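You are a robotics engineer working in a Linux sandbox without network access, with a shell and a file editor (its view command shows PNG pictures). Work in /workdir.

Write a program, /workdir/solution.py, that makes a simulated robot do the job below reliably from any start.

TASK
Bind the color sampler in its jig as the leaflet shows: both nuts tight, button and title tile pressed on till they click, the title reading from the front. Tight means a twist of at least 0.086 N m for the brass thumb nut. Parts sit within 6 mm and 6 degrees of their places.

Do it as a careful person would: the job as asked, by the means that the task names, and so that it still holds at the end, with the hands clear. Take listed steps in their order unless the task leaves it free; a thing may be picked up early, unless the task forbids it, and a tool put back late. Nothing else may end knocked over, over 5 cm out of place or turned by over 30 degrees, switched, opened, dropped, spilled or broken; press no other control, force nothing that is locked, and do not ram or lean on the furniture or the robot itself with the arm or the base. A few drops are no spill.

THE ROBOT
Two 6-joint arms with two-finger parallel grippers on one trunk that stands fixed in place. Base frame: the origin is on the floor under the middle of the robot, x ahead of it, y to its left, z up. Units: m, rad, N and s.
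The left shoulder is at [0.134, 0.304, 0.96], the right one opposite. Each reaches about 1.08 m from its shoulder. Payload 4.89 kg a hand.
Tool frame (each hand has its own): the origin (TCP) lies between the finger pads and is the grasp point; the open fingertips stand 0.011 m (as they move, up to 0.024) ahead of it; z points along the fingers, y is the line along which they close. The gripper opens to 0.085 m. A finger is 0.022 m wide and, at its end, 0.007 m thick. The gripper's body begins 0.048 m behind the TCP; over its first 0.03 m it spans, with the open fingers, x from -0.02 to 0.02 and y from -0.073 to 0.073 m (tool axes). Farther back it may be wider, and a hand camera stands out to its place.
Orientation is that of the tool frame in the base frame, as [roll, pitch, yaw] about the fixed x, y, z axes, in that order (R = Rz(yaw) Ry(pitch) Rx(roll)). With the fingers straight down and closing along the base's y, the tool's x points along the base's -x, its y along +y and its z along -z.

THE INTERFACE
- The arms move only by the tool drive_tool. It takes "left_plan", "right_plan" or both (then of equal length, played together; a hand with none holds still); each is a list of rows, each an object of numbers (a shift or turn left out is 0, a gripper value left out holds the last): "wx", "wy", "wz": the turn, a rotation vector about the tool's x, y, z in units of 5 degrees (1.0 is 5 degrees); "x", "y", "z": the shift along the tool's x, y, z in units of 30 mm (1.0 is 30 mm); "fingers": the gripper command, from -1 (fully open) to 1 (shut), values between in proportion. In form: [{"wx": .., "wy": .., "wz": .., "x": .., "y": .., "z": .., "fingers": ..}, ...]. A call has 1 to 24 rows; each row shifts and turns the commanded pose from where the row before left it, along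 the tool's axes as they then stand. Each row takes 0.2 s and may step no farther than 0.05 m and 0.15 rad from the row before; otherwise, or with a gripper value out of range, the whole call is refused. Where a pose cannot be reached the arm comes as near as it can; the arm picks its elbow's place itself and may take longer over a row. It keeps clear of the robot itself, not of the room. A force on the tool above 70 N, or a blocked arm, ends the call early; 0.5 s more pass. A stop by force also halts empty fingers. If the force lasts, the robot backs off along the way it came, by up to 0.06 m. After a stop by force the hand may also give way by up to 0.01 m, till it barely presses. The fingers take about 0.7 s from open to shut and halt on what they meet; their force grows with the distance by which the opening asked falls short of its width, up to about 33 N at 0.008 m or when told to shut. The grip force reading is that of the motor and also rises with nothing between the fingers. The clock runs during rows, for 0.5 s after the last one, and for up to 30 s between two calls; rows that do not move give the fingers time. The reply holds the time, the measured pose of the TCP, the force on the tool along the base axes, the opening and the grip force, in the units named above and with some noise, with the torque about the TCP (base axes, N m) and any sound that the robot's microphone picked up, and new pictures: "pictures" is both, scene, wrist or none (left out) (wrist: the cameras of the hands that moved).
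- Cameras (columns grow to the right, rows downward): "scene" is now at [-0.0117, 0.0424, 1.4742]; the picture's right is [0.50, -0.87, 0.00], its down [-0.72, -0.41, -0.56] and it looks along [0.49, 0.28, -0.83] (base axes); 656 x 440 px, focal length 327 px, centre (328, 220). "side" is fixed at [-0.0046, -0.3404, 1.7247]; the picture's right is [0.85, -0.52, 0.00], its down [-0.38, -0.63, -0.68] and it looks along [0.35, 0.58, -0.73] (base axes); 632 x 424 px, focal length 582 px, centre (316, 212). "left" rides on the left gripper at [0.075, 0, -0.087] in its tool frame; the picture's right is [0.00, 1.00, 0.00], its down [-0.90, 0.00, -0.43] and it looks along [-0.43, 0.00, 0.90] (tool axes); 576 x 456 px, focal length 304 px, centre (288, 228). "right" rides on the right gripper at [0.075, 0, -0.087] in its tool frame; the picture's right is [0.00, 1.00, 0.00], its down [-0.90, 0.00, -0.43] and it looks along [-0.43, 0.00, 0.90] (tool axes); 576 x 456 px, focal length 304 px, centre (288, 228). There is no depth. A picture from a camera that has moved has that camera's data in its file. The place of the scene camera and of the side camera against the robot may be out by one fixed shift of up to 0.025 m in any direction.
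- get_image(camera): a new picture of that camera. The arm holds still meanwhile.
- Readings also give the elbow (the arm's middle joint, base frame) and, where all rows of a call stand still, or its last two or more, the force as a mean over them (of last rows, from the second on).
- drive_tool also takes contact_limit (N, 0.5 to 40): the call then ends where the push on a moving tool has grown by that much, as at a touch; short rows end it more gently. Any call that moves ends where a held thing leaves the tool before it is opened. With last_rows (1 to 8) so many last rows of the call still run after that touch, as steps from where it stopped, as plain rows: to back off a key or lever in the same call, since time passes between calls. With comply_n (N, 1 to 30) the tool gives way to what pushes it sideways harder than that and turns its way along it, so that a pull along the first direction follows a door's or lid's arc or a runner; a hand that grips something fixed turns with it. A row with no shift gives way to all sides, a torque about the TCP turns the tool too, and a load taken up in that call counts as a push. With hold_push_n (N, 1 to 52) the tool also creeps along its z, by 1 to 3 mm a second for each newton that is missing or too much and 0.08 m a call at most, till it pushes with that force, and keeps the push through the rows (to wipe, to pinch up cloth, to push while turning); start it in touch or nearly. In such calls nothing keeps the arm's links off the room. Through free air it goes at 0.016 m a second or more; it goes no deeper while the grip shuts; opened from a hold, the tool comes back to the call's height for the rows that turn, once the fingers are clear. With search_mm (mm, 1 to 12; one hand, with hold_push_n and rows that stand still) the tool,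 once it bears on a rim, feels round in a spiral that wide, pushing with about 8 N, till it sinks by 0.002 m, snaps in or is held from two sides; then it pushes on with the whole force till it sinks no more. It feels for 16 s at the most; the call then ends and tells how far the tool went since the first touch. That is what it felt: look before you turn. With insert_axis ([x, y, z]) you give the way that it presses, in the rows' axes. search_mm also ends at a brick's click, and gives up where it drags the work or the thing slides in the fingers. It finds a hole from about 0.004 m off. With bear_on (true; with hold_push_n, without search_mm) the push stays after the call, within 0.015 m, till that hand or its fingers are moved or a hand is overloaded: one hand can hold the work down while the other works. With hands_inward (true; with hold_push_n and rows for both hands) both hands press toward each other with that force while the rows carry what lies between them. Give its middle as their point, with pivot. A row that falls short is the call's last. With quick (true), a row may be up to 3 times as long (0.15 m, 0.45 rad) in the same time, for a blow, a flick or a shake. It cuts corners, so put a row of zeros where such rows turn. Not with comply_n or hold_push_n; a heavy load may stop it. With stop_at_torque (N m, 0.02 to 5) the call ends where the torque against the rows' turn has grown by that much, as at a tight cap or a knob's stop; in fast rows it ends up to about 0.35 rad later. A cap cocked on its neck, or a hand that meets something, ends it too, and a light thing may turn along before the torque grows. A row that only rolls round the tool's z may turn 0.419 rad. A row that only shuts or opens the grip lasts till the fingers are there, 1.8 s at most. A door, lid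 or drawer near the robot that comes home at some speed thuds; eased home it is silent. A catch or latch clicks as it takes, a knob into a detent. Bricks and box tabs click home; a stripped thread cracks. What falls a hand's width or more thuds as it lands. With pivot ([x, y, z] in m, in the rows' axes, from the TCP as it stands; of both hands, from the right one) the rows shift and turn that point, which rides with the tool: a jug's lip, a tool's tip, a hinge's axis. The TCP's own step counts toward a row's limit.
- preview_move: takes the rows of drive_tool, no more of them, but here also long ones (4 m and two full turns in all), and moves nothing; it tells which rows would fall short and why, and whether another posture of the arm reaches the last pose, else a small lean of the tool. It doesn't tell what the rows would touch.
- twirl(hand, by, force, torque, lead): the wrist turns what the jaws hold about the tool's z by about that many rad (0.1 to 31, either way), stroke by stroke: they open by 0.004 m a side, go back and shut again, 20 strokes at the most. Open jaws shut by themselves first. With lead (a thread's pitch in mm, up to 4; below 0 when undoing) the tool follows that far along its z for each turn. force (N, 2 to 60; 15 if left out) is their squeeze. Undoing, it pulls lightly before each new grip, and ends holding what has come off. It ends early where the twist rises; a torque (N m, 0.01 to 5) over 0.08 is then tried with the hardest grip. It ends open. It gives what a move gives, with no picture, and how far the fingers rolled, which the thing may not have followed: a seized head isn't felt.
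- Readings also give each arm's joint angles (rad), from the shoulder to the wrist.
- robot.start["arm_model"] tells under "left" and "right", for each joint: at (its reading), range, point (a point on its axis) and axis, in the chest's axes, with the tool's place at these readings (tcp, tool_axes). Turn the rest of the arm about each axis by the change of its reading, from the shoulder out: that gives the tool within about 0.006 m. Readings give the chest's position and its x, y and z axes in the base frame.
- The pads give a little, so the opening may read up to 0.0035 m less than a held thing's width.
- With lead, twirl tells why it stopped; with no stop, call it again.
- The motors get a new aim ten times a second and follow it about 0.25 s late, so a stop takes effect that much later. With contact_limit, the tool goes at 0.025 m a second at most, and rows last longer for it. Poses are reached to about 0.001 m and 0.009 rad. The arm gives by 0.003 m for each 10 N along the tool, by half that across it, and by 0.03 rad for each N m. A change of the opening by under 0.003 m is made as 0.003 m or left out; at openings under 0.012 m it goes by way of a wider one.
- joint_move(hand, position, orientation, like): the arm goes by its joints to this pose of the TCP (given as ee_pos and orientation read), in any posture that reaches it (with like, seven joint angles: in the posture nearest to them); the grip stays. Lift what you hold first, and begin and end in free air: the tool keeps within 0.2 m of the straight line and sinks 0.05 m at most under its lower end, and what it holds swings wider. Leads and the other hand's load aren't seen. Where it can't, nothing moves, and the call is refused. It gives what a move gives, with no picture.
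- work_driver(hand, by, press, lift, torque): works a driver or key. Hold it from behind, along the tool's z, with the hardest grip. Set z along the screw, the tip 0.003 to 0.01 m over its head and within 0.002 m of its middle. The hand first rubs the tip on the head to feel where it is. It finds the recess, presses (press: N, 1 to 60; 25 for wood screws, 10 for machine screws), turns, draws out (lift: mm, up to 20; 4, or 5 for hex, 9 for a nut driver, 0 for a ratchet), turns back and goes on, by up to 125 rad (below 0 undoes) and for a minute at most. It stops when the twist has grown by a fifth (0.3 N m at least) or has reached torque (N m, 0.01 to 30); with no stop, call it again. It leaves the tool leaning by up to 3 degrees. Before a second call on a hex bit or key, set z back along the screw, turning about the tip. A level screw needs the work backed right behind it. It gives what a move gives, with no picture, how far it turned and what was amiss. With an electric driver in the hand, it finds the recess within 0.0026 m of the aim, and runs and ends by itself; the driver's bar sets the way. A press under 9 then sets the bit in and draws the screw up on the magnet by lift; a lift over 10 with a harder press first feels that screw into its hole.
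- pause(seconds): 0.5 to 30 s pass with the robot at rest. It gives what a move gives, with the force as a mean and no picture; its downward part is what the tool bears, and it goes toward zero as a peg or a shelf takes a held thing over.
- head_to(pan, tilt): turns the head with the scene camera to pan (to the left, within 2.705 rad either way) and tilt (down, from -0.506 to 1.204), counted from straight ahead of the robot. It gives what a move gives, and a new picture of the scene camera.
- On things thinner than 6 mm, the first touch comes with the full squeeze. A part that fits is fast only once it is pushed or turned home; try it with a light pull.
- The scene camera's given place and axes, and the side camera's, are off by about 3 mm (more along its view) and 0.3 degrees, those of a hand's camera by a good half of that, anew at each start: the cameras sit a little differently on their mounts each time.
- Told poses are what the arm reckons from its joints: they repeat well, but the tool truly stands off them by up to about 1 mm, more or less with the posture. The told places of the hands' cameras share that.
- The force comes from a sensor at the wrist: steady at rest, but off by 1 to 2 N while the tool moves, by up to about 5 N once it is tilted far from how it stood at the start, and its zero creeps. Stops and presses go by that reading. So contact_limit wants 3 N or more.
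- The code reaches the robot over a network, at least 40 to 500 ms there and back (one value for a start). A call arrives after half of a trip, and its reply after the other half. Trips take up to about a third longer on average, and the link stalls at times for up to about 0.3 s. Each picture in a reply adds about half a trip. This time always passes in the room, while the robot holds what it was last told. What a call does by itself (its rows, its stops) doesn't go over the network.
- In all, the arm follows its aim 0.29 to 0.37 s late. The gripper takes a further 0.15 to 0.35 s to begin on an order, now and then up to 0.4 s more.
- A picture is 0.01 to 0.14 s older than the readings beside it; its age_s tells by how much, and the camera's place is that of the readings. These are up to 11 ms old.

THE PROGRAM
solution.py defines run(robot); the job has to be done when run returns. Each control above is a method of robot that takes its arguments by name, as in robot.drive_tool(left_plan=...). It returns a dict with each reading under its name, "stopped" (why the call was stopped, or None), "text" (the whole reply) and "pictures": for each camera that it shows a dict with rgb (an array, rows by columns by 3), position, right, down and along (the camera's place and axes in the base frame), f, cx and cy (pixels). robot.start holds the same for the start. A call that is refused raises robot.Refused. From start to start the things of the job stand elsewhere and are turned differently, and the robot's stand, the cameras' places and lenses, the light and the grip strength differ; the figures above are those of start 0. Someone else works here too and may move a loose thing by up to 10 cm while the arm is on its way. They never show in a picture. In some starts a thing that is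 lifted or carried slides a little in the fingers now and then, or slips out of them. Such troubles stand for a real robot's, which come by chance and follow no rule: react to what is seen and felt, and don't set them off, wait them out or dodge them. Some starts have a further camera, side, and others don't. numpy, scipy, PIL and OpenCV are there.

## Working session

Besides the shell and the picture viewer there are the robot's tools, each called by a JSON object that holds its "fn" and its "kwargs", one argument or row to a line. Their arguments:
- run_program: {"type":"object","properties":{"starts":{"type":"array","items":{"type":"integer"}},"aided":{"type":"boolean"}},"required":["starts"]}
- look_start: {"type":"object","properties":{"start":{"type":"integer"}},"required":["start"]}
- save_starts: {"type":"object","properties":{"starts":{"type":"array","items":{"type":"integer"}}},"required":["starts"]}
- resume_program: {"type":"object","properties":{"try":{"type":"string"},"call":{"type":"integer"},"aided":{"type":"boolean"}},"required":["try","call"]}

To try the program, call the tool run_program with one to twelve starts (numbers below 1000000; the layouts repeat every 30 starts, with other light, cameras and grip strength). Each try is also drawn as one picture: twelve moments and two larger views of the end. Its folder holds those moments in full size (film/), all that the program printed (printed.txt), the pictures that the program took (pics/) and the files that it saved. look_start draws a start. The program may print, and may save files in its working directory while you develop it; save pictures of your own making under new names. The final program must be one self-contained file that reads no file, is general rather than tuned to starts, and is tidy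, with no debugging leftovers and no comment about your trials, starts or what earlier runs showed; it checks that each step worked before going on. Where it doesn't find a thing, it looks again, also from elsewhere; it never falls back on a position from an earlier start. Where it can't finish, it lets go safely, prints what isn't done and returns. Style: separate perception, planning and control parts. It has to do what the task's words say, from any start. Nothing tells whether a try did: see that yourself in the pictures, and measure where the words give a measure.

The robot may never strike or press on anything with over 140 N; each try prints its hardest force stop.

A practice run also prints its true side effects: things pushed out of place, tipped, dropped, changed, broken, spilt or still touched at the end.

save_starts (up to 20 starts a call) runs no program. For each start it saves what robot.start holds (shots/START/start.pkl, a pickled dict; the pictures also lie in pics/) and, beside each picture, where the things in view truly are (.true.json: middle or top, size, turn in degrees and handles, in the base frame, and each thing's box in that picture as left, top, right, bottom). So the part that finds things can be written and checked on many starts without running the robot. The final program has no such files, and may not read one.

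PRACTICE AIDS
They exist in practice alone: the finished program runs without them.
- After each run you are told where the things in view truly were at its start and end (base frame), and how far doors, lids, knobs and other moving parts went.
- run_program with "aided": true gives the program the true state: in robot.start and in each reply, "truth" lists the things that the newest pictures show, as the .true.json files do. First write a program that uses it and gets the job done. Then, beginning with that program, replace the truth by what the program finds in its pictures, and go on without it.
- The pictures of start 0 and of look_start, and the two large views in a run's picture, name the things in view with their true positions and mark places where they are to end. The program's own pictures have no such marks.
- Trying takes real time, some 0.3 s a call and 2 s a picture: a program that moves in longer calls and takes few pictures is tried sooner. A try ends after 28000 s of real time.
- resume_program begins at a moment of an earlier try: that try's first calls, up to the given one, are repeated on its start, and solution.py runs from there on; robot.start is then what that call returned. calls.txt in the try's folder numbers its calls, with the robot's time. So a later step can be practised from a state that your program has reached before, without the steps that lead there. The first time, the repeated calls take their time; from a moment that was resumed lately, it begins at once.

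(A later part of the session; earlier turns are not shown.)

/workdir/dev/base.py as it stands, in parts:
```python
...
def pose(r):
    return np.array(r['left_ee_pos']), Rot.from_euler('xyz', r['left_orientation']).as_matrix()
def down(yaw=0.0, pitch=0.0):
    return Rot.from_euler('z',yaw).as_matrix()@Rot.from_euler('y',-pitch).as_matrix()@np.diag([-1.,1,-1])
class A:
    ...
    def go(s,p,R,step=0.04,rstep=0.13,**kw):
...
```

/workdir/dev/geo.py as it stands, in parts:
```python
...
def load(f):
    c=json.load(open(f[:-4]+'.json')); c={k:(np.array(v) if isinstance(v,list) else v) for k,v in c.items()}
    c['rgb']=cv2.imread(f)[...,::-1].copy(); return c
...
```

{"fn": "run_program", "kwargs": {
  "starts": [0],
  "aided": true
}}

```text
start 0: the program ran to its end; ended at 207 s after 149 calls; force stops 0; side effects: none; picture: runs/005_start0/film.png
truly, at the start (base frame, m): blue painted leaf middle [0.458, 0.635, 0.757], turned -84.0 degrees; cream spacer strip middle [0.36, 0.475, 0.755], turned -90.0 degrees; green painted leaf middle [0.367, 0.099, 0.757], turned -98.0 degrees; cream spacer strip middle [0.365, 0.428, 0.755], turned -96.0 degrees; yellow painted leaf middle [0.342, 0.669, 0.757], turned -95.0 degrees; cream spacer strip middle [0.359, 0.38, 0.755], turned -101.0 degrees; orange painted leaf middle [0.46, 0.072, 0.757], turned -89.0 degrees; cream spacer strip middle [0.355, 0.328, 0.755], turned -90.0 degrees; red painted leaf middle [0.546, 0.636, 0.757], turned -87.0 degrees; cream spacer strip middle [0.36, 0.244, 0.755], turned -95.0 degrees; black front cover middle [0.545, 0.08, 0.758], turned -90.0 degrees; brass thumb nut middle [0.551, 0.414, 0.745], turned -12.0 degrees; brass thumb nut middle [0.468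, 0.484, 0.745], turned -88.0 degrees; title tile middle [0.444, 0.224, 0.744], turned -106.0 degrees; teal button middle [0.563, 0.269, 0.745], turned -103.0 degrees; green sample album middle [0.539, -0.279, 1.122], turned -90.0 degrees
truly, at the end (base frame, m): blue painted leaf middle [0.458, 0.635, 0.757], turned -84.0 degrees; cream spacer strip middle [0.36, 0.475, 0.755], turned -90.0 degrees; green painted leaf middle [0.367, 0.099, 0.757], turned -98.0 degrees; cream spacer strip middle [0.365, 0.428, 0.755], turned -96.0 degrees; yellow painted leaf middle [0.342, 0.669, 0.757], turned -95.0 degrees; cream spacer strip middle [0.359, 0.38, 0.755], turned -101.0 degrees; orange painted leaf middle [0.46, 0.072, 0.757], turned -89.0 degrees; cream spacer strip middle [0.355, 0.328, 0.755], turned -90.0 degrees; red painted leaf middle [0.546, 0.636, 0.757], turned -87.0 degrees; cream spacer strip middle [0.36, 0.244, 0.755], turned -95.0 degrees; black front cover middle [0.545, 0.08, 0.758], turned -90.0 degrees; brass thumb nut middle [0.551, 0.414, 0.745], turned -12.0 degrees; brass thumb nut middle [0.468, 0.484, 0.745], turned -88.0 degrees; title tile middle [0.444, 0.224, 0.744], turned -106.0 degrees; teal button middle [0.563, 0.269, 0.745], turned -103.0 degrees; black back cover middle [0.49, 0.365, 0.772], turned -90.0 degrees
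0.4, -0.3] 0.058 None
go [0.49 0.34 0.78] err [-0.1 -0.2  1. ] [-0.0036 -0.003  -0.0036] t 175.2 [-0.129, 0.302, 0.0, 2.337, 2.641, 1.567, -0.134]
touch [  4.8 -20.4 -67.2] [-4.4000e-03  1.3000e-03  1.5672e+00] 177.2 [-0.1, -0.3, 0.3] 0.058 stopped in row 6 (left hand): the force on the tool changed by as much as was asked; the commanded pose now lies on the row's line, as far along as the tool got

stay [  4.9 -20.3 -67.2] [-5.2000e-03  5.0000e-04  1.5672e+00] 178.7 [-0.3, -0.1, -0.1] 0.058 None
up1 [  4.7 -20.2 -66.4] [-5.2000e-03  5.0000e-04  1.5672e+00] 180.0 [-0.3, 0.0, -0.6] 0.058 None
up1 [  4.7 -20.3 -65.2] [-5.2000e-03  5.0000e-04  1.5672e+00] 181.2 [-0.3, 0.4, -0.6] 0.058 None
up [  4.6 -20.1 -50.6] [-5.2000e-03  5.0000e-04  1.5672e+00] 182.5 [-0.3, -0.3, 0.0] 0.058 None
g [  4.7 -20.1 -50.8] [-6.0000e-03 -3.0000e-04  1.5764e+00] 184.8 [-0.2, -0.2, -0.3] 0.068 None
go [0.49 0.34 0.78] err [-0.2 -0.3  0.5] [ 0.0036  0.002  -0.0046] t 186.0 [-0.124, 0.304, 0.0, 2.332, 2.635, 1.574, -0.129]
touch [  5.1 -20.1 -70.2] [ 4.4000e-03 -1.3000e-03  1.5672e+00] 188.5 [0.1, 0.3, 0.9] 0.068 stopped in row 8 (left hand): the force on the tool changed by as much as was asked; the commanded pose now lies on the row's line, as far along as the tool got

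stay [  5.1 -20.2 -70.1] [ 4.4000e-03 -1.3000e-03  1.5672e+00] 190.0 [-0.3, 0.4, 0.7] 0.068 None
up1 [  5.2 -20.4 -68.9] [ 0.0028 -0.0028  1.5672] 191.3 [-0.1, -0.4, 0.2] 0.068 None
up1 [  5.3 -20.4 -68. ] [ 0.0028 -0.0028  1.5672] 192.6 [0.0, -0.7, -0.3] 0.068 None
up [  4.7 -20.1 -53.2] [ 4.4000e-03 -1.3000e-03  1.5672e+00] 193.9 [-0.2, -0.2, -1.2] 0.068 None
g [  4.9 -20.1 -53.2] [ 4.4000e-03 -1.3000e-03  1.5672e+00] 196.2 [-0.3, -0.2, -0.9] 0.0848 None
go [0.49 0.34 0.78] err [ 0.1 -0.3  0.5] [ 0.0036  0.002  -0.0036] t 197.4 [-0.124, 0.304, 0.0, 2.332, 2.635, 1.574, -0.129]
touch [  4.7 -20.4 -75.9] [-2.8000e-03 -3.0000e-04  1.5672e+00] 200.7 [0.3, -0.6, 1.2] 0.0853 stopped in row 11 (left hand): the force on the tool changed by as much as was asked; the commanded pose now lies on the row's line, as far along as the tool got

stay [  4.7 -20.3 -75.9] [-4.4000e-03  1.3000e-03  1.5672e+00] 202.1 [0.0, -0.6, 1.0] 0.0853 None
up1 [  4.9 -20.1 -74.9] [-4.4000e-03  1.3000e-03  1.5672e+00] 203.4 [-0.7, 0.2, 0.0] 0.0848 None
up1 [  4.9 -20.1 -74.8] [-4.4000e-03  1.3000e-03  1.5672e+00] 204.7 [-0.7, 0.1, -0.1] 0.0848 None
up [  4.8 -20.2 -59.4] [-6.0000e-03 -3.0000e-04  1.5672e+00] 205.9 [-0.1, 0.0, -1.0] 0.0848 None
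```

```bash
cd /workdir; cut -c1-170 runs/005_start0/printed.txt
```

```text
go [0.485 0.36  0.84 ] err [-0.2  0.1 -0.8] [-0.      0.0016  0.0002] t 3.5 [-0.178, 0.131, 0.0, 2.311, 2.442, 1.571, -1.749]
+x 0.3 [-0.1  0.4 -0.7] [-0.002  -0.0006  0.0022] 4.8 [-0.4, 0.0, 0.3] 0.0853 None
+x 0.6 [-0.1  0.4 -0.7] [-0.002  -0.0006  0.0022] 6.0 [-0.2, 0.0, 0.1] 0.0853 None
+x 0.9 [-0.1  0.4 -0.7] [-0.002  -0.0006  0.0022] 7.4 [-0.2, 0.0, 0.2] 0.0853 None
+x 1.2 [ 0.2  1.8 -0.6] [-0.002  -0.0006  0.0022] 8.6 [0.1, 0.0, 0.2] 0.0853 None
+x 1.5 [ 0.1  1.7 -0.6] [-0.002  -0.0006  0.0022] 9.9 [0.1, 0.1, 0.0] 0.0853 None
+x 1.8 [ 0.1  1.7 -0.6] [-0.002  -0.0006  0.0022] 11.1 [-0.2, 0.0, 0.2] 0.0853 None
+x 2.1 [-0.4  2.5 -0.4] [-0.002  -0.0006  0.0022] 12.4 [0.0, -0.3, -0.4] 0.0853 None
+x 2.4 [-0.4  2.5 -0.4] [-0.002  -0.0006  0.0022] 13.6 [0.0, -0.3, -0.2] 0.0853 None
+x 2.7 [-0.4  2.5 -0.4] [-0.002  -0.0006  0.0022] 14.9 [0.1, -0.3, -0.2] 0.0853 None
+x 3.0 [-0.4  2.5 -0.4] [-0.002  -0.0006  0.0022] 16.1 [0.3, -0.2, -0.2] 0.0853 None
+x 3.3 [ 0.   4.  -0.5] [-0.002  -0.0006  0.0022] 17.4 [0.1, -0.4, -0.5] 0.0853 None
+x 3.6 [ 0.   4.  -0.5] [-0.002  -0.0006  0.0022] 18.6 [-0.1, -0.3, -0.4] 0.0853 None
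+x 3.9 [ 0.   3.9 -0.5] [-0.002  -0.0006  0.0022] 19.9 [0.0, -0.5, -0.5] 0.0853 None
+x 4.2 [ 0.   4.  -0.5] [-0.002  -0.0006  0.0022] 21.1 [0.2, -0.4, -0.6] 0.0853 None
+x 4.5 [-0.5  4.7 -0.6] [-0.002  -0.0006  0.0022] 22.3 [-0.1, 0.2, -0.1] 0.0853 None
+x 4.8 [-0.5  4.6 -0.6] [-0.002  -0.0006  0.0022] 23.6 [0.0, 0.1, -0.1] 0.0853 None
-x 4.5 [-0.5  4.6 -0.6] [-0.002  -0.0006  0.0022] 24.7 [0.0, -0.1, 0.0] 0.0853 None
-x 4.2 [-0.5  4.6 -0.6] [-0.002  -0.0006  0.0022] 25.9 [-0.1, -0.2, -0.1] 0.0853 None
-x 3.9 [-0.1  3.8 -0.4] [-0.002  -0.0006  0.0022] 27.1 [0.2, 0.2, -0.1] 0.0853 None
-x 3.6 [-0.1  3.8 -0.4] [-0.002  -0.0006  0.0022] 28.5 [0.0, 0.2, -0.3] 0.0853 None
-x 3.3 [-0.1  3.8 -0.4] [-0.002  -0.0006  0.0022] 29.8 [0.0, 0.2, -0.4] 0.0853 None
-x 3.0 [-0.1  3.8 -0.4] [-0.002  -0.0006  0.0022] 31.0 [0.3, 0.2, 0.0] 0.0853 None
-x 2.7 [-0.5  2.3 -0.5] [-0.002  -0.0006  0.0022] 32.4 [0.3, 0.1, -0.1] 0.0853 None
-x 2.4 [-0.5  2.3 -0.5] [-0.002  -0.0006  0.0022] 33.6 [0.3, -0.1, 0.3] 0.0853 None
-x 2.1 [-0.5  2.4 -0.5] [-0.002  -0.0006  0.0022] 34.8 [0.5, -0.1, 0.0] 0.0853 None
-x 1.8 [-0.5  2.3 -0.5] [-0.002  -0.0006  0.0022] 36.0 [0.4, 0.0, -0.1] 0.0853 None
-x 1.5 [ 0.   1.3 -0.7] [-0.002  -0.0006  0.0022] 37.2 [0.3, -0.2, 0.1] 0.0853 None
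-x 1.2 [-0.1  1.4 -0.7] [-0.002  -0.0006  0.0022] 38.5 [-0.2, 0.2, -0.2] 0.0853 None
-x 0.9 [-0.1  1.4 -0.7] [-0.002  -0.0006  0.0022] 39.7 [0.1, 0.0, -0.2] 0.0853 None
-x 0.6 [-0.3  0.1 -0.4] [-0.002  -0.0006  0.0022] 40.9 [0.2, 0.4, 0.0] 0.0853 None
-x 0.3 [-0.3  0.1 -0.4] [-0.002  -0.0006  0.0022] 42.1 [0.2, 0.7, -0.3] 0.0853 None
-x 0.0 [-0.3  0.1 -0.4] [-0.002  -0.0006  0.0022] 43.3 [0.2, 0.5, 0.0] 0.0853 None
x out back [-0.2  0.2 -0.4] [-0.002  -0.0006  0.0022] 45.0 [-0.1, 0.3, 0.0] 0.0853 None
x out back [-0.2  0.3 -0.4] [-0.002  -0.0006  0.0022] 46.7 [-0.4, 0.1, -0.2] 0.0853 None
x out back [-0.2  0.  -0.4] [-0.002  -0.0006  0.0022] 48.5 [-0.5, 0.5, 0.0] 0.0853 None
-x out back [-0.2  0.  -0.4] [-0.002  -0.0006  0.0022] 50.1 [-0.2, -0.5, -0.3] 0.0853 None
-x out back [-0.1  0.1 -0.3] [-0.002  -0.0006  0.0022] 51.9 [-0.2, -1.3, -0.4] 0.0853 None
-x out back [-0.1  0.1 -0.3] [-0.002  -0.0006  0.0022] 53.6 [-0.1, 0.2, -0.2] 0.0853 None
y out back [ 0.1  0.2 -0.3] [-0.002  -0.0006  0.0022] 55.3 [0.1, 0.1, -0.3] 0.0853 None
y out back [ 0.1  0.  -0.2] [-0.002  -0.0006  0.0022] 56.9 [0.5, -0.2, 0.0] 0.0853 None
y out back [ 0.   0.  -0.1] [-0.002  -0.0006  0.0022] 58.6 [-0.1, 0.1, 0.1] 0.0853 None
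z out back [ 0.1 -0.1  0.1] [-0.002   0.0016  0.0022] 60.2 [0.0, -0.3, 0.1] 0.0853 None
z out back [ 0.1 -0.1 -0.1] [-0.002  -0.0006  0.0022] 61.8 [-0.1, -0.6, 0.0] 0.0853 None
z out back [ 0.  -0.2 -0.2] [-0.002   0.0016  0.0022] 63.4 [-0.3, 0.0, 0.1] 0.0853 None
z out back [ 0.  -0.2 -0.2] [-0.002   0.0016  0.0022] 65.0 [-0.4, -0.3, 0.5] 0.0853 None
zz out back [ 0.1 -0.2 -0.1] [-0.002   0.0016  0.0022] 66.7 [0.0, -0.3, 0.4] 0.0853 None
zz out back [ 0.1 -0.3 -0.1] [-0.002   0.0016  0.0022] 68.4 [-0.1, 0.3, 0.2] 0.0853 None
zz out back [-0.2  0.5 -0.1] [-0.002   0.0016  0.0022] 70.2 [0.0, -0.1, 0.5] 0.0853 None
+wz 2.0 [-0.2  0.6 -0.1] [-0.002  -0.0006  0.0022] 71.4 [0.2, -0.2, 0.3] 0.0853 None
+wz 4.0 [-0.2  0.6 -0.1] [-0.002   0.0004 -0.0088] 72.6 [0.1, -0.6, 0.4] 0.0853 None
+wz 6.0 [-0.2  0.6 -0.1] [-0.002   0.0004 -0.0068] 73.8 [0.4, -0.4, 0.3] 0.0853 None
+wz 8.0 [-0.2  0.6 -0.1] [-0.002   0.0004 -0.0068] 75.1 [0.3, -0.4, 0.6] 0.0853 None
+wz 10.0 [-0.2  0.6 -0.1] [-0.002   0.0004 -0.0068] 76.3 [-0.1, -0.4, 0.5] 0.0853 None
+wz 12.0 [-0.2  0.6 -0.1] [-0.002   0.0004 -0.0068] 77.6 [0.3, -0.3, 0.5] 0.0853 None
+wz 14.0 [-0.2  0.6 -0.1] [-0.002  -0.0004 -0.0158] 78.8 [0.1, 0.0, 0.2] 0.0853 None
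+wz 16.0 [-0.2  0.6 -0.1] [-0.002  -0.0004 -0.0158] 80.0 [0.0, -0.3, 0.1] 0.0853 None
+wz 18.0 [-0.2  0.6 -0.1] [-0.002  -0.0004 -0.0158] 81.2 [0.5, -0.2, 0.3] 0.0853 None
+wz 20.0 [-0.2  0.6 -0.1] [-0.002  -0.0004 -0.0158] 82.5 [0.3, -0.1, 0.1] 0.0853 None
-wz 18.0 [-0.2  0.6 -0.1] [-0.002  -0.0004 -0.0158] 83.7 [0.2, -0.3, 0.2] 0.0853 None
-wz 16.0 [-0.2  0.6 -0.1] [-0.002  -0.0004 -0.0158] 85.0 [0.2, -0.1, 0.1] 0.0853 None
-wz 14.0 [-0.2  0.6 -0.1] [-0.002  -0.0004 -0.0158] 86.3 [0.2, -0.4, 0.4] 0.0853 None
-wz 12.0 [-0.2  0.6 -0.1] [-0.002  -0.0004 -0.0158] 87.5 [0.3, -0.2, 0.3] 0.0853 None
-wz 10.0 [-0.2  0.6 -0.1] [-0.002  -0.0006 -0.0068] 88.8 [0.2, 0.1, 0.0] 0.0853 None
-wz 8.0 [-0.2  0.6 -0.1] [-0.002  -0.0006 -0.0068] 90.0 [0.2, -0.1, 0.3] 0.0853 None
-wz 6.0 [-0.2  0.6 -0.1] [-0.002  -0.0006 -0.0068] 91.2 [0.2, -0.2, 0.1] 0.0853 None
-wz 4.0 [-0.2  0.6 -0.1] [-0.002  -0.0006 -0.0068] 92.5 [0.4, 0.0, 0.2] 0.0853 None
-wz 2.0 [-0.2  0.6 -0.1] [-0.002  -0.0006 -0.0068] 93.8 [0.5, -0.2, 0.2] 0.0853 None
-wz 0.0 [-0.2  0.6 -0.1] [-0.002  -0.0006  0.0012] 95.0 [0.3, -0.3, 0.1] 0.0853 None
wz out back [-0.2  0.5 -0.1] [-0.002  -0.0006  0.0002] 96.8 [-0.3, -0.7, 0.3] 0.0853 None
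wz out back [-0.2  0.5 -0.1] [-0.002  -0.0006  0.0002] 98.4 [-0.3, -0.6, 0.5] 0.0853 None
-wz out back [-0.1  0.5 -0.1] [-0.002  -0.0006  0.0002] 100.0 [0.2, -0.1, 0.1] 0.0853 None
-wz out back [-0.2  0.4 -0.1] [-0.002   0.0006 -0.0018] 101.6 [-0.2, -0.4, -0.6] 0.0853 None
c+x 0.3 [-0.2  0.4 -0.1] [-0.002   0.0006  0.0002] 102.8 [-0.4, 0.0, -0.4] 0.0853 None
c+x 0.6 [-0.2  0.4 -0.1] [-0.002   0.0006  0.0002] 104.0 [-0.1, -0.2, -0.3] 0.0853 None
c+x 0.9 [-0.2  0.4 -0.1] [-0.002   0.0006  0.0002] 105.3 [-0.3, -0.4, -0.4] 0.0853 None
c+x 1.2 [-0.8  1.4 -0.2] [-0.002   0.0006 -0.0018] 106.6 [0.1, 0.0, -0.2] 0.0853 None
c+x 1.5 [-0.8  1.4 -0.2] [-0.002   0.0006  0.0002] 107.8 [0.1, 0.0, -0.1] 0.0853 None
c+x 1.8 [0.5 1.9 0. ] [-0.002   0.0006  0.0002] 109.0 [-0.3, 0.3, -0.1] 0.0853 None
c+x 2.1 [0.4 1.9 0. ] [-0.002   0.0006 -0.0018] 110.3 [-0.5, 0.2, 0.1] 0.0853 None
c+x 2.4 [-0.4  2.8 -0.3] [-0.002   0.0006  0.0002] 111.5 [-0.5, -0.7, 0.1] 0.0853 None
c-x [-0.4  2.7 -0.3] [-0.002   0.0006  0.0002] 112.7 [-0.5, -0.5, 0.2] 0.0853 None
c-x [ 0.3  1.8 -0.3] [-0.002   0.0006  0.0002] 114.0 [-0.2, -0.5, 0.0] 0.0853 None
c-x [ 0.2  1.8 -0.3] [-0.002   0.0006  0.0002] 115.2 [-0.3, -0.6, 0.3] 0.0853 None
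c-x [ 0.2  1.8 -0.3] [-0.002   0.0006  0.0002] 116.5 [-0.4, -0.5, 0.3] 0.0853 None
c-x [-0.7  1.5 -0.1] [-0.002   0.0006  0.0002] 117.7 [-0.5, -0.4, 0.5] 0.0853 None
c-x [-0.1  0.4 -0.2] [-0.002   0.0006  0.0002] 118.9 [0.1, -0.2, 0.2] 0.0853 None
c-x [-0.1  0.5 -0.2] [-0.002   0.0006  0.0002] 120.2 [-0.2, -0.1, 0.2] 0.0853 None
c-x [-0.1  0.5 -0.2] [-0.002   0.0006  0.0002] 121.4 [0.0, -0.1, 0.2] 0.0853 None
xz 0.3 [-0.5  0.4 -2.3] [-0.002   0.0006  0.0002] 122.6 [-0.1, 0.0, -0.1] 0.0853 None
xz 0.6 [ 0.2  0.4 -4.2] [-0.002   0.0006  0.0002] 123.9 [-0.3, -0.2, 0.1] 0.0853 None
xz 0.9 [-0.5  1.3 -6.1] [-0.002   0.0006 -0.0018] 125.1 [-0.3, -0.1, 0.5] 0.0853 None
xz 1.2 [-0.7  1.4 -8.3] [-0.002   0.0006  0.0002] 126.3 [-0.5, -0.1, 0.4] 0.0853 None
xz 1.5 [  0.3   1.7 -10.3] [-0.002   0.0016  0.0002] 127.5 [0.2, 0.1, 0.7] 0.0853 None
xz 1.8 [  0.2   1.8 -12.4] [-0.002   0.0016 -0.0018] 128.7 [-0.1, -0.2, -0.1] 0.0853 None
-xz [  0.3   1.6 -10.2] [-0.002   0.0006 -0.0018] 130.0 [0.1, -0.4, -0.3] 0.0853 None
-xz [ 0.1  1.7 -8.1] [-0.002   0.0006  0.0002] 131.3 [-0.4, 0.0, -0.3] 0.0853 None
-xz [-0.6  1.  -6.2] [-0.002   0.0006  0.0002] 132.5 [-0.4, 0.0, -0.3] 0.0853 None
-xz [-0.5  0.3 -4.3] [-0.002   0.0006 -0.0018] 133.7 [-0.6, -0.2, -0.5] 0.0853 None
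-xz [-0.2  0.5 -2.3] [-0.002   0.0006  0.0002] 135.0 [-0.9, -0.3, -0.5] 0.0853 None
-xz [-0.1  0.4 -0.4] [-0.002   0.0006  0.0002] 136.2 [-0.5, 0.3, -0.9] 0.0853 None
g [-0.2  0.4 -0.5] [-0.002   0.0006  0.0002] 138.4 [-0.4, 0.4, -0.8] 0.0 None
go [0.49  0.34  0.785] err [ 0.  -0.3  0.1] [ 0.0036  0.002  -0.0016] t 142.1 [-0.124, 0.29, 0.0, 2.33, 2.62, 1.574, -0.127]
touch [  4.9 -20.2 -63. ] [ 4.4000e-03 -1.3000e-03  1.5672e+00] 144.2 [-0.3, -0.5, 1.0] 0.0 stopped in row 6 (left hand): the force on the tool changed by as much as was 
t: 144.2
left_ee_pos: [0.4899, 0.3398, 0.777]
left_orientation: [3.138, -0.002, 3.138]
left_force: [-0.3, -0.5, 1.0]
left_ft_torque: [0.01, -0.03, 0.02]
left_gripper_width: 0.0
left_finger_force: 24.7
left_joint angles: [-0.126, 0.314, 0.0, 2.334, 2.646, 1.574, -0.129]
left_elbow: [0.1909, 0.4289, 1.364]
right_ee_pos: [0.3639, -0.3929, 0.9642]
right_orientation: [-3.142, 0.0, 3.141]
right_force: [0.2, 0.2, -0.4]
right_ft_torque: [0.0, 0.0, 0.02]
right_gripper_width: 0.0853
right_finger_force: 0.1
right_joint angles: [-0.367, -0.478, 0.0, 2.389, 1.911, 1.571, -0.367]
right_elbow: [-0.1199, -0.343, 1.3371]
left joints allow a turn about the tool's z of: [2.793, -3.142]
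chest position: [0.0, -0.0, 0.96]
chest axes: [[1.0, 0.0, 0.0], [0.0, 1.0, 0.0], [0.0, 0.0, 1.0]]
head pan, tilt: [0.52, 0.97]
stopped in row 6 (left hand): the force on the tool changed by as much as was asked; the commanded pose now lies on the row's line, as far along as the tool got
stay [  4.9 -20.2 -63. ] [ 4.4000e-03 -1.3000e-03  1.5672e+00] 145.6 [-0.7, -0.3, 0.3] 0.0 None
up1 [  4.8 -20.3 -61.8] [ 4.4000e-03 -1.3000e-03  1.5672e+00] 146.9 [-0.5, 0.1, 0.6] 0.0 None
up1 [  5.1 -20.3 -60.8] [ 4.4000e-03 -1.3000e-03  1.5672e+00] 148.1 [-0.1, 0.0, -0.1] 0.0 None
up [  5.  -20.3 -46. ] [ 4.4000e-03 -1.3000e-03  1.5672e+00] 149.4 [-0.3, -0.4, -0.9] 0.0 None
g [  5.  -20.3 -46. ] [ 4.4000e-03 -1.3000e-03  1.5672e+00] 151.8 [0.1, -0.3, -0.6] 0.0208 None
go [0.49  0.34  0.785] err [-0.2  0.2  0. ] [-0.0036 -0.003   0.0056] t 153.0 [-0.131, 0.29, 0.0, 2.334, 2.627, 1.566, -0.126]
touch [  4.8 -20.2 -62.6] [-0.0036  0.002   1.5764] 155.2 [-0.3, 0.3, 0.9] 0.0208 stopped in row 6 (left hand): the force on the tool changed by as much as was asked; the

stay [  4.8 -20.2 -62.6] [-5.2000e-03  5.0000e-04  1.5764e+00] 156.6 [-0.3, 0.0, 0.8] 0.0208 None
up1 [  4.7 -20.2 -61.8] [-5.2000e-03  5.0000e-04  1.5764e+00] 157.9 [-0.5, 0.4, -0.1] 0.0208 None
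up1 [  4.9 -20.2 -60.6] [-5.2000e-03  5.0000e-04  1.5764e+00] 159.2 [-0.1, 0.2, -0.2] 0.0208 None
up [  4.9 -20.1 -46.3] [-5.2000e-03  5.0000e-04  1.5764e+00] 160.4 [-0.1, -0.3, -0.6] 0.0208 None
g [  4.8 -20.1 -46.4] [-5.2000e-03  5.0000e-04  1.5764e+00] 162.7 [0.0, -0.2, -0.3] 0.032 None
go [0.49  0.34  0.785] err [-0.1 -0.1  0.4] [ 0.0036  0.002  -0.0056] t 163.9 [-0.126, 0.29, 0.0, 2.328, 2.616, 1.574, -0.129]
touch [  5.4 -19.8 -63.6] [ 4.4000e-03 -1.3000e-03  1.5672e+00] 166.3 [-0.1, -0.4, 0.4] 0.032 stopped in row 7 (left hand): the force on the tool changed by as much as wa

stay [  5.4 -19.8 -63.5] [ 4.4000e-03 -1.3000e-03  1.5672e+00] 167.7 [-0.2, -0.4, 0.5] 0.032 None
up1 [  5.6 -20.  -62.5] [ 4.4000e-03 -1.3000e-03  1.5672e+00] 169.0 [-0.5, -0.5, -0.1] 0.032 None
up1 [  5.4 -20.  -61.5] [ 4.4000e-03 -1.3000e-03  1.5672e+00] 170.2 [-0.2, -0.1, -0.2] 0.032 None
up [  5.5 -19.6 -46.7] [ 0.0028 -0.0028  1.5672] 171.4 [-0.1, 0.4, -0.3] 0.032 None
g [  5.5 -19.7 -46.8] [ 4.4000e-03 -1.3000e-03  1.5672e+00] 173.9 [0.2, 0.4, -0.3] 0.058 None
go [0.49 0.34 0.78] err [-0.1 -0.2  1. ] [-0.0036 -0.003  -0.0036] t 175.2 [-0.129, 0.302, 0.0, 2.337, 2.641, 1.567, -0.134]
touch [  4.8 -20.4 -67.2] [-4.4000e-03  1.3000e-03  1.5672e+00] 177.2 [-0.1, -0.3, 0.3] 0.058 stopped in row 6 (left hand): the force on the tool changed by as much as wa

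stay [  4.9 -20.3 -67.2] [-5.2000e-03  5.0000e-04  1.5672e+00] 178.7 [-0.3, -0.1, -0.1] 0.058 None
up1 [  4.7 -20.2 -66.4] [-5.2000e-03  5.0000e-04  1.5672e+00] 180.0 [-0.3, 0.0, -0.6] 0.058 None
up1 [  4.7 -20.3 -65.2] [-5.2000e-03  5.0000e-04  1.5672e+00] 181.2 [-0.3, 0.4, -0.6] 0.058 None
up [  4.6 -20.1 -50.6] [-5.2000e-03  5.0000e-04  1.5672e+00] 182.5 [-0.3, -0.3, 0.0] 0.058 None
g [  4.7 -20.1 -50.8] [-6.0000e-03 -3.0000e-04  1.5764e+00] 184.8 [-0.2, -0.2, -0.3] 0.068 None
go [0.49 0.34 0.78] err [-0.2 -0.3  0.5] [ 0.0036  0.002  -0.0046] t 186.0 [-0.124, 0.304, 0.0, 2.332, 2.635, 1.574, -0.129]
touch [  5.1 -20.1 -70.2] [ 4.4000e-03 -1.3000e-03  1.5672e+00] 188.5 [0.1, 0.3, 0.9] 0.068 stopped in row 8 (left hand): the force on the tool changed by as much as was 

stay [  5.1 -20.2 -70.1] [ 4.4000e-03 -1.3000e-03  1.5672e+00] 190.0 [-0.3, 0.4, 0.7] 0.068 None
up1 [  5.2 -20.4 -68.9] [ 0.0028 -0.0028  1.5672] 191.3 [-0.1, -0.4, 0.2] 0.068 None
up1 [  5.3 -20.4 -68. ] [ 0.0028 -0.0028  1.5672] 192.6 [0.0, -0.7, -0.3] 0.068 None
up [  4.7 -20.1 -53.2] [ 4.4000e-03 -1.3000e-03  1.5672e+00] 193.9 [-0.2, -0.2, -1.2] 0.068 None
g [  4.9 -20.1 -53.2] [ 4.4000e-03 -1.3000e-03  1.5672e+00] 196.2 [-0.3, -0.2, -0.9] 0.0848 None
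go [0.49 0.34 0.78] err [ 0.1 -0.3  0.5] [ 0.0036  0.002  -0.0036] t 197.4 [-0.124, 0.304, 0.0, 2.332, 2.635, 1.574, -0.129]
touch [  4.7 -20.4 -75.9] [-2.8000e-03 -3.0000e-04  1.5672e+00] 200.7 [0.3, -0.6, 1.2] 0.0853 stopped in row 11 (left hand): the force on the tool changed by as much as w

stay [  4.7 -20.3 -75.9] [-4.4000e-03  1.3000e-03  1.5672e+00] 202.1 [0.0, -0.6, 1.0] 0.0853 None
up1 [  4.9 -20.1 -74.9] [-4.4000e-03  1.3000e-03  1.5672e+00] 203.4 [-0.7, 0.2, 0.0] 0.0848 None
up1 [  4.9 -20.1 -74.8] [-4.4000e-03  1.3000e-03  1.5672e+00] 204.7 [-0.7, 0.1, -0.1] 0.0848 None
up [  4.8 -20.2 -59.4] [-6.0000e-03 -3.0000e-04  1.5672e+00] 205.9 [-0.1, 0.0, -1.0] 0.0848 None
```

```bash
cd /workdir; cat > dev/jigfit.py <<'E'
import sys; sys.path.insert(0,'dev')
import numpy as np, cv2
from scipy.spatial.transform import Rotation as Rot
from scipy.optimize import least_squares
from scipy.ndimage import gaussian_filter1d
from geo import load
np.set_printoptions(precision=3,suppress=True,linewidth=160)
def camof(c,m):
    R=np.column_stack([c['right'],c['down'],c['along']]); R=Rot.from_matrix(R).as_matrix()
    return R@Rot.from_rotvec(m[3:6]*1e-3).as_matrix(), c['position']+R@m[:3]*1e-3
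def pr(c,m,P):
    R,p=camof(c,m); q=(P-p)@R
    xy=q[:,:2]/q[:,2:]
    xy=xy*(1+m[6]*1e-3+m[7]*1e-3*(xy**2).sum(1,keepdims=True))
    return xy*c['f']+[c['cx']-.5,c['cy']-.5]
def seg(a,b,n,k):
    t=np.linspace(0.06,0.94,k)[:,None]; a=np.array(a,float);b=np.array(b,float)
    return a+(b-a)*t,np.tile(n,(k,1)).astype(float)
def model(d):
    L,W,l,w,h,hb=d
    S=[]
    for s in (1,-1):
        S+=[seg([s*L,-W,0],[s*L,W,0],[s,0,0],25),seg([-L,s*W,0],[L,s*W,0],[0,s,0],40)]
        S+=[seg([s*l,-w,h],[s*l,w,h],[-s,0,0],20),seg([21,s*w,h],[l,s*w,h],[0,-s,0],14),seg([-l,s*w,h],[-21,s*w,h],[0,-s,0],14)]
        S+=[seg([-17,s*29,hb],[17,s*29,hb],[0,s,0],10)]
    return np.vstack([s[0] for s in S])*1e-3,np.vstack([s[1] for s in S])
def world(x):
    P,N=model(x[12:18]); R=Rot.from_euler('z',x[11]*1e-3+np.pi/2).as_matrix()
    return P@R.T+x[8:11]*1e-3,N@R.T
def meas(c,x,reach):
    P,N=world(x); u=pr(c,x,P); T=np.cross([0,0,1],N); t=pr(c,x,P+T*1e-4)-u; t/=np.linalg.norm(t,axis=1,keepdims=True)
    n=np.c_[t[:,1],-t[:,0]]
    s=np.arange(-reach-3,reach+3.01,0.25)
    prof=0
    for k in (-2,-1,0,1,2):
        q=(u[:,None]+s[None,:,None]*n[:,None]+k*t[:,None]).astype(np.float32)
        prof=prof+cv2.remap(c['rgb'].astype(np.float32),q[...,0],q[...,1],cv2.INTER_LINEAR)/5
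    g=np.linalg.norm(gaussian_filter1d(prof,3,axis=1,order=1)*4,axis=2)[:,12:-12]; s=s[12:-12]
    i=np.clip(g.argmax(1),1,len(s)-2); r=np.arange(len(u)); a,b,cc=g[r,i-1],g[r,i],g[r,i+1]
    off=s[i]+0.25*np.clip((a-cc)/(2*(a-2*b+cc)-1e-9),-1,1)
    vis=((camof(c,x)[1]-P)*N).sum(1)
    ok=(u[:,0]>5)&(u[:,0]<570)&(u[:,1]>5)&(u[:,1]<400)&(b>4)&((u[:,1]<260)|(abs(u[:,0]-288)<95))&(vis<0.003)
    return ok,u+off[:,None]*n,n
def solve(cs,x,free,verbose=True):
    for reach in (5,3,2,1.5):
        M=[meas(c,x,reach) for c in cs]
        def res(y,split=False):
            z=x.copy(); z[free]=y; P,_=world(z)
            r=[((pr(c,z,P[ok])-q[ok])*n[ok]).sum(1) for c,(ok,q,n) in zip(cs,M)]
            return r if split else np.concatenate(r)
        s=least_squares(res,x[free],loss='cauchy',f_scale=0.3*reach/1.5); x=x.copy(); x[free]=s.x
    print('mount',x[:6],'f,k',x[6:8],'jig',x[8:12],'dims',x[12:])
    if verbose: print('  med',np.array([np.median(abs(r)) for r in res(s.x,True)]))
    return x
if __name__=='__main__':
    d='runs/004_start0/pics/';e='runs/003_start0/pics/'
    L=lambda n,dd=d: load(f'{dd}{n:03d}_left.png')
    cs=[L(n) for n in (2,11,67,69,72,74,76,79,82,84,87)]+[L(n,e) for n in (2,17,20,34)]
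    x=np.r_[np.zeros(8),491,367,745.5,0,110.5,50.5,80.3,29.3,6,4]
    x=solve(cs,x,list(range(6))+list(range(8,18)))
    x1=solve(cs,x,list(range(18)))
    for sub in ([1,7,9],[1,3,9],[1,3,7,9],[0,1,5,6,7,9],[1,2,3,4,5,6]):
        print(sub); solve([cs[i] for i in sub],x,[0,1,3,4,5,8,9,10,11])
E
python3 dev/jigfit.py
```

```text
mount [-1.748  1.482 -0.382 -0.425 -2.291  2.008] f,k [0. 0.] jig [489.271 365.657 747.618   1.055] dims [109.93   49.901  80.366  29.441   3.783   4.006]
  med [0.156 0.123 0.142 0.156 0.289 0.162 0.076 0.154 0.079 0.101 0.133 0.098 0.157 0.131 0.638]
mount [-1.718  1.497 -0.365 -0.263 -2.44   1.908] f,k [-0.741  1.752] jig [489.272 365.652 747.58    1.129] dims [109.952  49.926  80.393  29.447   3.809   4.043]
  med [0.151 0.116 0.13  0.138 0.302 0.174 0.078 0.154 0.083 0.094 0.135 0.114 0.157 0.122 0.644]
[1, 7, 9]
mount [-1.901  1.524 -0.382  0.082 -1.08   0.06 ] f,k [0. 0.] jig [489.293 365.606 747.57    2.973] dims [109.93   49.901  80.366  29.441   3.783   4.006]
  med [0.099 0.043 0.087]
[1, 3, 9]
mount [-2.348  1.614 -0.382  0.269  0.771  2.831] f,k [0. 0.] jig [489.228 365.616 747.629   1.086] dims [109.93   49.901  80.366  29.441   3.783   4.006]
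  med [0.103 0.1   0.075]
[1, 3, 7, 9]
mount [-1.931  1.634 -0.382  0.404 -1.129  1.005] f,k [0. 0.] jig [489.271 365.616 747.591   2.059] dims [109.93   49.901  80.366  29.441   3.783   4.006]
  med [0.106 0.111 0.047 0.079]
[0, 1, 5, 6, 7, 9]
mount [-1.809  1.458 -0.382 -0.859 -1.981  1.823] f,k [0. 0.] jig [489.255 365.632 747.643   1.165] dims [109.93   49.901  80.366  29.441   3.783   4.006]
  med [0.136 0.144 0.124 0.09  0.094 0.111]
[1, 2, 3, 4, 5, 6]
mount [-14.74  -12.029  -0.382  -0.537  -0.581   3.784] f,k [0. 0.] jig [476.577 377.833 741.858  -0.36 ] dims [109.93   49.901  80.366  29.441   3.783   4.006]
  med [0.151 0.178 0.138 0.184 0.107 0.118]
```

```bash
cd /workdir; cat dev/base.py > solution.py; cat >> solution.py <<'E'
def run(robot):
    a=A(robot)
    import builtins
    Y=-np.pi/2
    T=robot.start['truth']
    fc=[t for t in T if t['name']=='black front cover'][0]['centre']
    jx,jy=0.49,fc[1]+0.285
    data=[('start',robot.start)]
    def shot(tag,p,R):
        p0,R0=pose(a.r)
        a.go(p,R,step=0.048,rstep=0.145)
        r=robot.get_image(camera='left'); r['reading']={k:v for k,v in a.r.items() if k.startswith('left_')}
        data.append((tag,r))
    shot('sl',[jx-0.07,jy+0.19,1.0],down(0,-0.2))
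    shot('sr',[jx-0.07,jy-0.19,1.0],down(0,-0.2))
    shot('c0',[jx,jy,0.87],down(0))
    shot('c1',[jx-0.01,jy,0.87],down(np.pi/2))
    shot('c2',[jx-0.03,jy+0.06,0.90],down(Y))
    shot('p0',[jx-0.019,jy+0.068-0.075,0.83],down(Y))
    shot('p1',[jx+0.019,jy+0.068-0.075,0.83],down(Y))
    seen={}
    for _,r in data:
        for t in r['truth']: seen[(t['name'],tuple(t['centre']))]=t
    ts=[t for t in seen.values() if t['centre'][2]<0.8 and 'back' not in t['name']]
    sp=[t for t in ts if 'spacer' in t['name']]
    ts=[t for t in ts if 'spacer' not in t['name']]+sp[:2]
    for t in sorted(ts,key=lambda t:-t['centre'][1]):
        c=t['centre']
        if t['size'][0]>0.1: shot(t['name'],[c[0],c[1],0.835],down(np.radians(t['yaw'])))
        else: shot(t['name'],[c[0],c[1],0.83],down(Y))
    for _,r in data:
        r['pictures']={k:v for k,v in r['pictures'].items() if k in('left','scene')}
    pickle.dump(data,open('data.pkl','wb'))
E
```

```text
(no output)
```

{"fn": "run_program", "kwargs": {
  "starts": [35,36,37,40,42,44,46,47,50,52,57,58],
  "aided": true
}}

```text
start 35: the program ran to its end; ended at 36 s after 38 calls; force stops 0; side effects: none; picture: runs/006_start35/film.png
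truly, at the start (base frame, m): blue painted leaf middle [0.429, 0.615, 0.757], turned -88.0 degrees; cream spacer strip middle [0.36, 0.425, 0.755], turned -90.0 degrees; green painted leaf middle [0.346, 0.029, 0.757], turned -91.0 degrees; cream spacer strip middle [0.356, 0.368, 0.755], turned -93.0 degrees; yellow painted leaf middle [0.322, 0.577, 0.756], turned -88.0 degrees; cream spacer strip middle [0.356, 0.312, 0.755], turned -93.0 degrees; orange painted leaf middle [0.438, 0.011, 0.757], turned -97.0 degrees; cream spacer strip middle [0.36, 0.257, 0.755], turned -100.0 degrees; red painted leaf middle [0.545, 0.6, 0.757], turned -90.0 degrees; cream spacer strip middle [0.357, 0.197, 0.755], turned -86.0 degrees; black front cover middle [0.545, 0.03, 0.758], turned -90.0 degrees; brass thumb nut middle [0.41, 0.472, 0.745], turned -108.0 degrees; brass thumb nut middle [0.482, 0.46, 0.745], turned -121.0 degrees; title tile middle [0.43, 0.14, 0.744], turned -55.0 degrees; teal button middle [0.563, 0.277, 0.745], turned -100.0 degrees; black sample album middle [0.535, -0.373, 1.088], turned -90.0 degrees
truly, at the end (base frame, m): blue painted leaf middle [0.429, 0.615, 0.757], turned -88.0 degrees; cream spacer strip middle [0.36, 0.425, 0.755], turned -90.0 degrees; green painted leaf middle [0.346, 0.029, 0.757], turned -91.0 degrees; cream spacer strip middle [0.356, 0.368, 0.755], turned -93.0 degrees; yellow painted leaf middle [0.322, 0.577, 0.756], turned -88.0 degrees; cream spacer strip middle [0.356, 0.312, 0.755], turned -93.0 degrees; orange painted leaf middle [0.438, 0.011, 0.757], turned -97.0 degrees; cream spacer strip middle [0.36, 0.257, 0.755], turned -100.0 degrees; red painted leaf middle [0.545, 0.6, 0.757], turned -90.0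 degrees; cream spacer strip middle [0.357, 0.197, 0.755], turned -86.0 degrees; black front cover middle [0.545, 0.03, 0.758], turned -90.0 degrees; brass thumb nut middle [0.41, 0.472, 0.745], turned -108.0 degrees; brass thumb nut middle [0.482, 0.46, 0.745], turned -121.0 degrees; title tile middle [0.43, 0.14, 0.744], turned -55.0 degrees; teal button middle [0.563, 0.277, 0.745], turned -100.0 degrees; black back cover middle [0.49, 0.315, 0.772], turned -90.0 degrees
go [0.42  0.505 1.   ] err [-0.4 -0.5 -0.2] [ 0.0004 -0.003  -0.0007] t 1.5 [-0.534, -0.182, 0.0, 2.075, 1.723, 1.67, -0.524]
go [0.42  0.125 1.   ] err [-0.1  0.8  0. ] [ 0.0025  0.002  -0.0021] t 4.4 [0.356, 0.04, 0.0, 1.864, 1.714, 1.504, 0.347]
go [0.49  0.315 0.87 ] err [ 0.  -0.5 -0.7] [-0.0036  0.005  -0.0016] t 7.1 [-0.068, 0.094, 0.0, 2.241, 2.33, 1.567, -0.07]
go [0.48  0.315 0.87 ] err [ 0.4 -0.1  1.4] [ 0.002  -0.0076  0.0038] t 10.6 [-0.068, 0.066, 0.0, 2.271, 2.342, 1.573, 1.504]
go [0.46  0.375 0.9  ] err [  9.2 -27.1 -14.3] [ 3.6000e-03 -1.0000e-03 -1.4958e+00] t 14.4 [-0.154, -0.007, 0.0, 2.295, 2.292, 1.573, 3.063]
go [0.471 0.308 0.83 ] err [-1.9 39.9 55.7] [ 5.1000e-03  6.0000e-04 -1.4978e+00] t 15.9 [-0.154, -0.007, 0.0, 2.295, 2.292, 1.573, 3.063]
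go [0.509 0.308 0.83 ] err [-39.7  41.2  55. ] [-0.0042 -0.0045 -1.4898] t 17.4 [-0.161, -0.005, 0.0, 2.295, 2.29, 1.566, 3.061]
go [0.429 0.615 0.835] err [  39.5 -261.7   50.2] [-0.0024 -0.0061 -1.5167] t 19.0 [-0.171, -0.01, 0.0, 2.3, 2.29, 1.566, 3.06]
go [0.545 0.6   0.835] err [ -75.7 -242.1   48.9] [-0.0059 -0.0147 -1.4648] t 20.6 [-0.187, -0.01, 0.0, 2.304, 2.297, 1.557, 3.061]
go [0.322 0.577 0.835] err [ 145.1 -215.8   47.8] [-0.0056 -0.0149 -1.4907] t 22.1 [-0.197, -0.014, 0.0, 2.311, 2.3, 1.557, 3.061]
go [0.41  0.472 0.83 ] err [  56.3 -109.3   52.9] [-0.0065 -0.0156 -1.4468] t 23.6 [-0.201, -0.017, 0.0, 2.314, 2.3, 1.557, 3.063]
go [0.482 0.46  0.83 ] err [-15.2 -95.7  52.8] [-0.0178 -0.0201 -1.4467] t 25.2 [-0.211, -0.017, 0.0, 2.313, 2.293, 1.546, 3.054]
go [0.36  0.425 0.83 ] err [105.2 -58.7  52.1] [-0.0177 -0.0202 -1.4387] t 26.7 [-0.218, -0.019, 0.0, 2.318, 2.297, 1.546, 3.056]
go [0.356 0.368 0.83 ] err [108.5  -0.2  52. ] [-0.0176 -0.0203 -1.4287] t 28.2 [-0.222, -0.023, 0.0, 2.32, 2.297, 1.546, 3.061]
go [0.563 0.277 0.83 ] err [-98.4  91.   51.4] [-0.0176 -0.0203 -1.4287] t 29.8 [-0.222, -0.021, 0.0, 2.321, 2.299, 1.546, 3.061]
go [0.43 0.14 0.83] err [ 34.6 228.1  51.5] [-0.0215 -0.0298 -1.4287] t 31.3 [-0.229, -0.023, 0.0, 2.325, 2.302, 1.538, 3.056]
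go [0.545 0.03  0.835] err [-80.5 338.1  46.5] [-0.0215 -0.0298 -1.4287] t 32.9 [-0.227, -0.023, 0.0, 2.325, 2.302, 1.538, 3.056]
go [0.346 0.029 0.835] err [117.6 338.7  45.4] [-0.0201 -0.0295 -1.4033] t 34.4 [-0.227, -0.023, 0.0, 2.328, 2.306, 1.538, 3.065]
go [0.438 0.011 0.835] err [ 24.7 356.   45.5] [-0.0242 -0.0357 -1.2976] t 36.0 [-0.232, -0.028, 0.0, 2.334, 2.309, 1.529, 3.061]

start 36: the program ran to its end; ended at 44 s after 38 calls; force stops 0; side effects: none; picture: runs/006_start36/film.png
truly, at the start (base frame, m): blue painted leaf middle [0.465, 0.586, 0.757], turned -88.0 degrees; cream spacer strip middle [0.36, 0.425, 0.755], turned -90.0 degrees; green painted leaf middle [0.323, 0.043, 0.757], turned -91.0 degrees; cream spacer strip middle [0.356, 0.364, 0.755], turned -96.0 degrees; yellow painted leaf middle [0.362, 0.606, 0.757], turned -86.0 degrees; cream spacer strip middle [0.36, 0.315, 0.755], turned -90.0 degrees; orange painted leaf middle [0.45, 0.019, 0.757], turned -87.0 degrees; cream spacer strip middle [0.359, 0.247, 0.755], turned -86.0 degrees; red painted leaf middle [0.545, 0.6, 0.757], turned -90.0 degrees; cream spacer strip middle [0.363, 0.205, 0.755], turned -90.0 degrees; black front cover middle [0.545, 0.03, 0.758], turned -90.0 degrees; brass thumb nut middle [0.564, 0.366, 0.745], turned -57.0 degrees; brass thumb nut middle [0.491, 0.455, 0.745], turned -115.0 degrees; title tile middle [0.451, 0.156, 0.744], turned 133.0 degrees; teal button middle [0.522, 0.187, 0.745], turned -72.0 degrees; black sample album middle [0.535, -0.373, 1.088], turned -90.0 degrees
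truly, at the end (base frame, m): blue painted leaf middle [0.465, 0.586, 0.757], turned -88.0 degrees; cream spacer strip middle [0.36, 0.425, 0.755], turned -90.0 degrees; green painted leaf middle [0.323, 0.043, 0.757], turned -91.0 degrees; cream spacer strip middle [0.356, 0.364, 0.755], turned -96.0 degrees; yellow painted leaf middle [0.362, 0.606, 0.757], turned -86.0 degrees; cream spacer strip middle [0.36, 0.315, 0.755], turned -90.0 degrees; orange painted leaf middle [0.45, 0.019, 0.757], turned -87.0 degrees; cream spacer strip middle [0.359, 0.247, 0.755], turned -86.0 degrees; red painted leaf middle [0.545, 0.6, 0.757], turned -90.0 degrees; cream spacer strip middle [0.363, 0.205, 0.755], turned -90.0 degrees; black front cover middle [0.545, 0.03, 0.758], turned -90.0 degrees; brass thumb nut middle [0.564, 0.366, 0.745], turned -57.0 degrees; brass thumb nut middle [0.491, 0.455, 0.745], turned -115.0 degrees; title tile middle [0.451, 0.156, 0.744], turned 133.0 degrees; teal button middle [0.522, 0.187, 0.745], turned -72.0 degrees; black back cover middle [0.49, 0.315, 0.772], turned -90.0 degrees
go [0.42  0.505 1.   ] err [-0.2 -0.2 -0.3] [ 0.0016 -0.003   0.0013] t 1.5 [-0.532, -0.182, 0.0, 2.073, 1.724, 1.672, -0.524]
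go [0.42  0.125 1.   ] err [-0.2 -0.3  0.5] [ 0.0045 -0.001  -0.0013] t 4.9 [0.36, 0.042, 0.0, 1.862, 1.714, 1.506, 0.354]
go [0.49  0.315 0.87 ] err [-0.5 -0.3 -1.7] [-0.0106  0.007  -0.0016] t 7.9 [-0.073, 0.094, 0.0, 2.243, 2.328, 1.56, -0.075]
go [0.48  0.315 0.87 ] err [0.4 0.3 0.9] [ 0.004  -0.0016  0.0018] t 11.8 [-0.068, 0.068, 0.0, 2.267, 2.337, 1.574, 1.506]
go [0.46  0.375 0.9  ] err [  9.2 -28.2 -14.5] [-4.0000e-04 -5.0000e-04 -1.5028e+00] t 16.1 [-0.15, -0.005, 0.0, 2.292, 2.286, 1.571, 3.06]
go [0.471 0.308 0.83 ] err [-1.3 39.9 55.7] [-4.0000e-04 -5.0000e-04 -1.4958e+00] t 18.0 [-0.154, -0.005, 0.0, 2.292, 2.286, 1.571, 3.063]
go [0.509 0.308 0.83 ] err [-39.8  40.9  54.7] [-0.0018 -0.0052 -1.4958] t 20.0 [-0.159, -0.005, 0.0, 2.295, 2.292, 1.566, 3.058]
go [0.362 0.606 0.835] err [ 106.1 -252.9   50.1] [-0.0022 -0.0077 -1.5486] t 21.9 [-0.171, -0.012, 0.0, 2.302, 2.293, 1.562, 3.063]
go [0.545 0.6   0.835] err [ -76.6 -243.5   48.8] [-0.0016 -0.0083 -1.4698] t 24.0 [-0.18, -0.01, 0.0, 2.304, 2.295, 1.562, 3.063]
go [0.465 0.586 0.835] err [   3.2 -225.3   47.9] [-0.0054 -0.018  -1.4957] t 25.9 [-0.197, -0.012, 0.0, 2.311, 2.304, 1.555, 3.056]
go [0.491 0.455 0.83 ] err [-21.8 -93.   53.4] [-0.0151 -0.0138 -1.4517] t 27.9 [-0.201, -0.01, 0.0, 2.304, 2.292, 1.552, 3.06]
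go [0.36  0.425 0.83 ] err [108.2 -62.   53.3] [-0.0151 -0.0138 -1.4517] t 29.9 [-0.204, -0.012, 0.0, 2.306, 2.292, 1.552, 3.056]
go [0.564 0.366 0.83 ] err [-96.3  -2.4  52.2] [-0.0158 -0.0146 -1.4427] t 31.9 [-0.206, -0.01, 0.0, 2.309, 2.295, 1.552, 3.063]
go [0.356 0.364 0.83 ] err [110.4   1.2  52.4] [-0.0174 -0.0233 -1.4347] t 33.8 [-0.215, -0.017, 0.0, 2.314, 2.297, 1.545, 3.063]
go [0.522 0.187 0.83 ] err [-55.5 178.2  52.3] [-0.0174 -0.0233 -1.4347] t 35.8 [-0.215, -0.016, 0.0, 2.314, 2.297, 1.545, 3.063]
go [0.451 0.156 0.83 ] err [ 15.5 209.2  52.3] [-0.0174 -0.0233 -1.4347] t 37.9 [-0.215, -0.016, 0.0, 2.314, 2.297, 1.545, 3.063]
go [0.323 0.043 0.835] err [142.6 321.8  46.3] [-0.0195 -0.0302 -1.4173] t 39.8 [-0.22, -0.019, 0.0, 2.321, 2.304, 1.538, 3.058]
go [0.545 0.03  0.835] err [-79.4 334.8  46.4] [-0.0193 -0.0304 -1.4347] t 41.6 [-0.22, -0.019, 0.0, 2.321, 2.304, 1.538, 3.058]
go [0.45  0.019 0.835] err [ 15.6 345.8  46.4] [-0.0186 -0.0311 -1.4871] t 43.6 [-0.22, -0.019, 0.0, 2.321, 2.304, 1.538, 3.058]

start 37: the program ran to its end; ended at 38 s after 38 calls; force stops 0; side effects: none; picture: runs/006_start37/film.png
truly, at the start (base frame, m): blue painted leaf middle [0.483, 0.608, 0.757], turned -84.0 degrees; cream spacer strip middle [0.36, 0.425, 0.755], turned -90.0 degrees; green painted leaf middle [0.362, 0.015, 0.757], turned -78.0 degrees; cream spacer strip middle [0.36, 0.37, 0.755], turned -90.0 degrees; yellow painted leaf middle [0.341, 0.584, 0.757], turned -94.0 degrees; cream spacer strip middle [0.354, 0.323, 0.755], turned -87.0 degrees; orange painted leaf middle [0.465, 0.018, 0.757], turned -87.0 degrees; cream spacer strip middle [0.355, 0.257, 0.755], turned -89.0 degrees; red painted leaf middle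 [0.625, 0.589, 0.743], turned -96.0 degrees; cream spacer strip middle [0.36, 0.205, 0.755], turned -90.0 degrees; black front cover middle [0.545, 0.03, 0.758], turned -90.0 degrees; brass thumb nut middle [0.422, 0.484, 0.745], turned -17.0 degrees; brass thumb nut middle [0.548, 0.373, 0.745], turned -116.0 degrees; title tile middle [0.456, 0.163, 0.744], turned 1.0 degrees; teal button middle [0.529, 0.186, 0.745], turned -113.0 degrees; black sample album middle [0.535, -0.373, 1.088], turned -90.0 degrees
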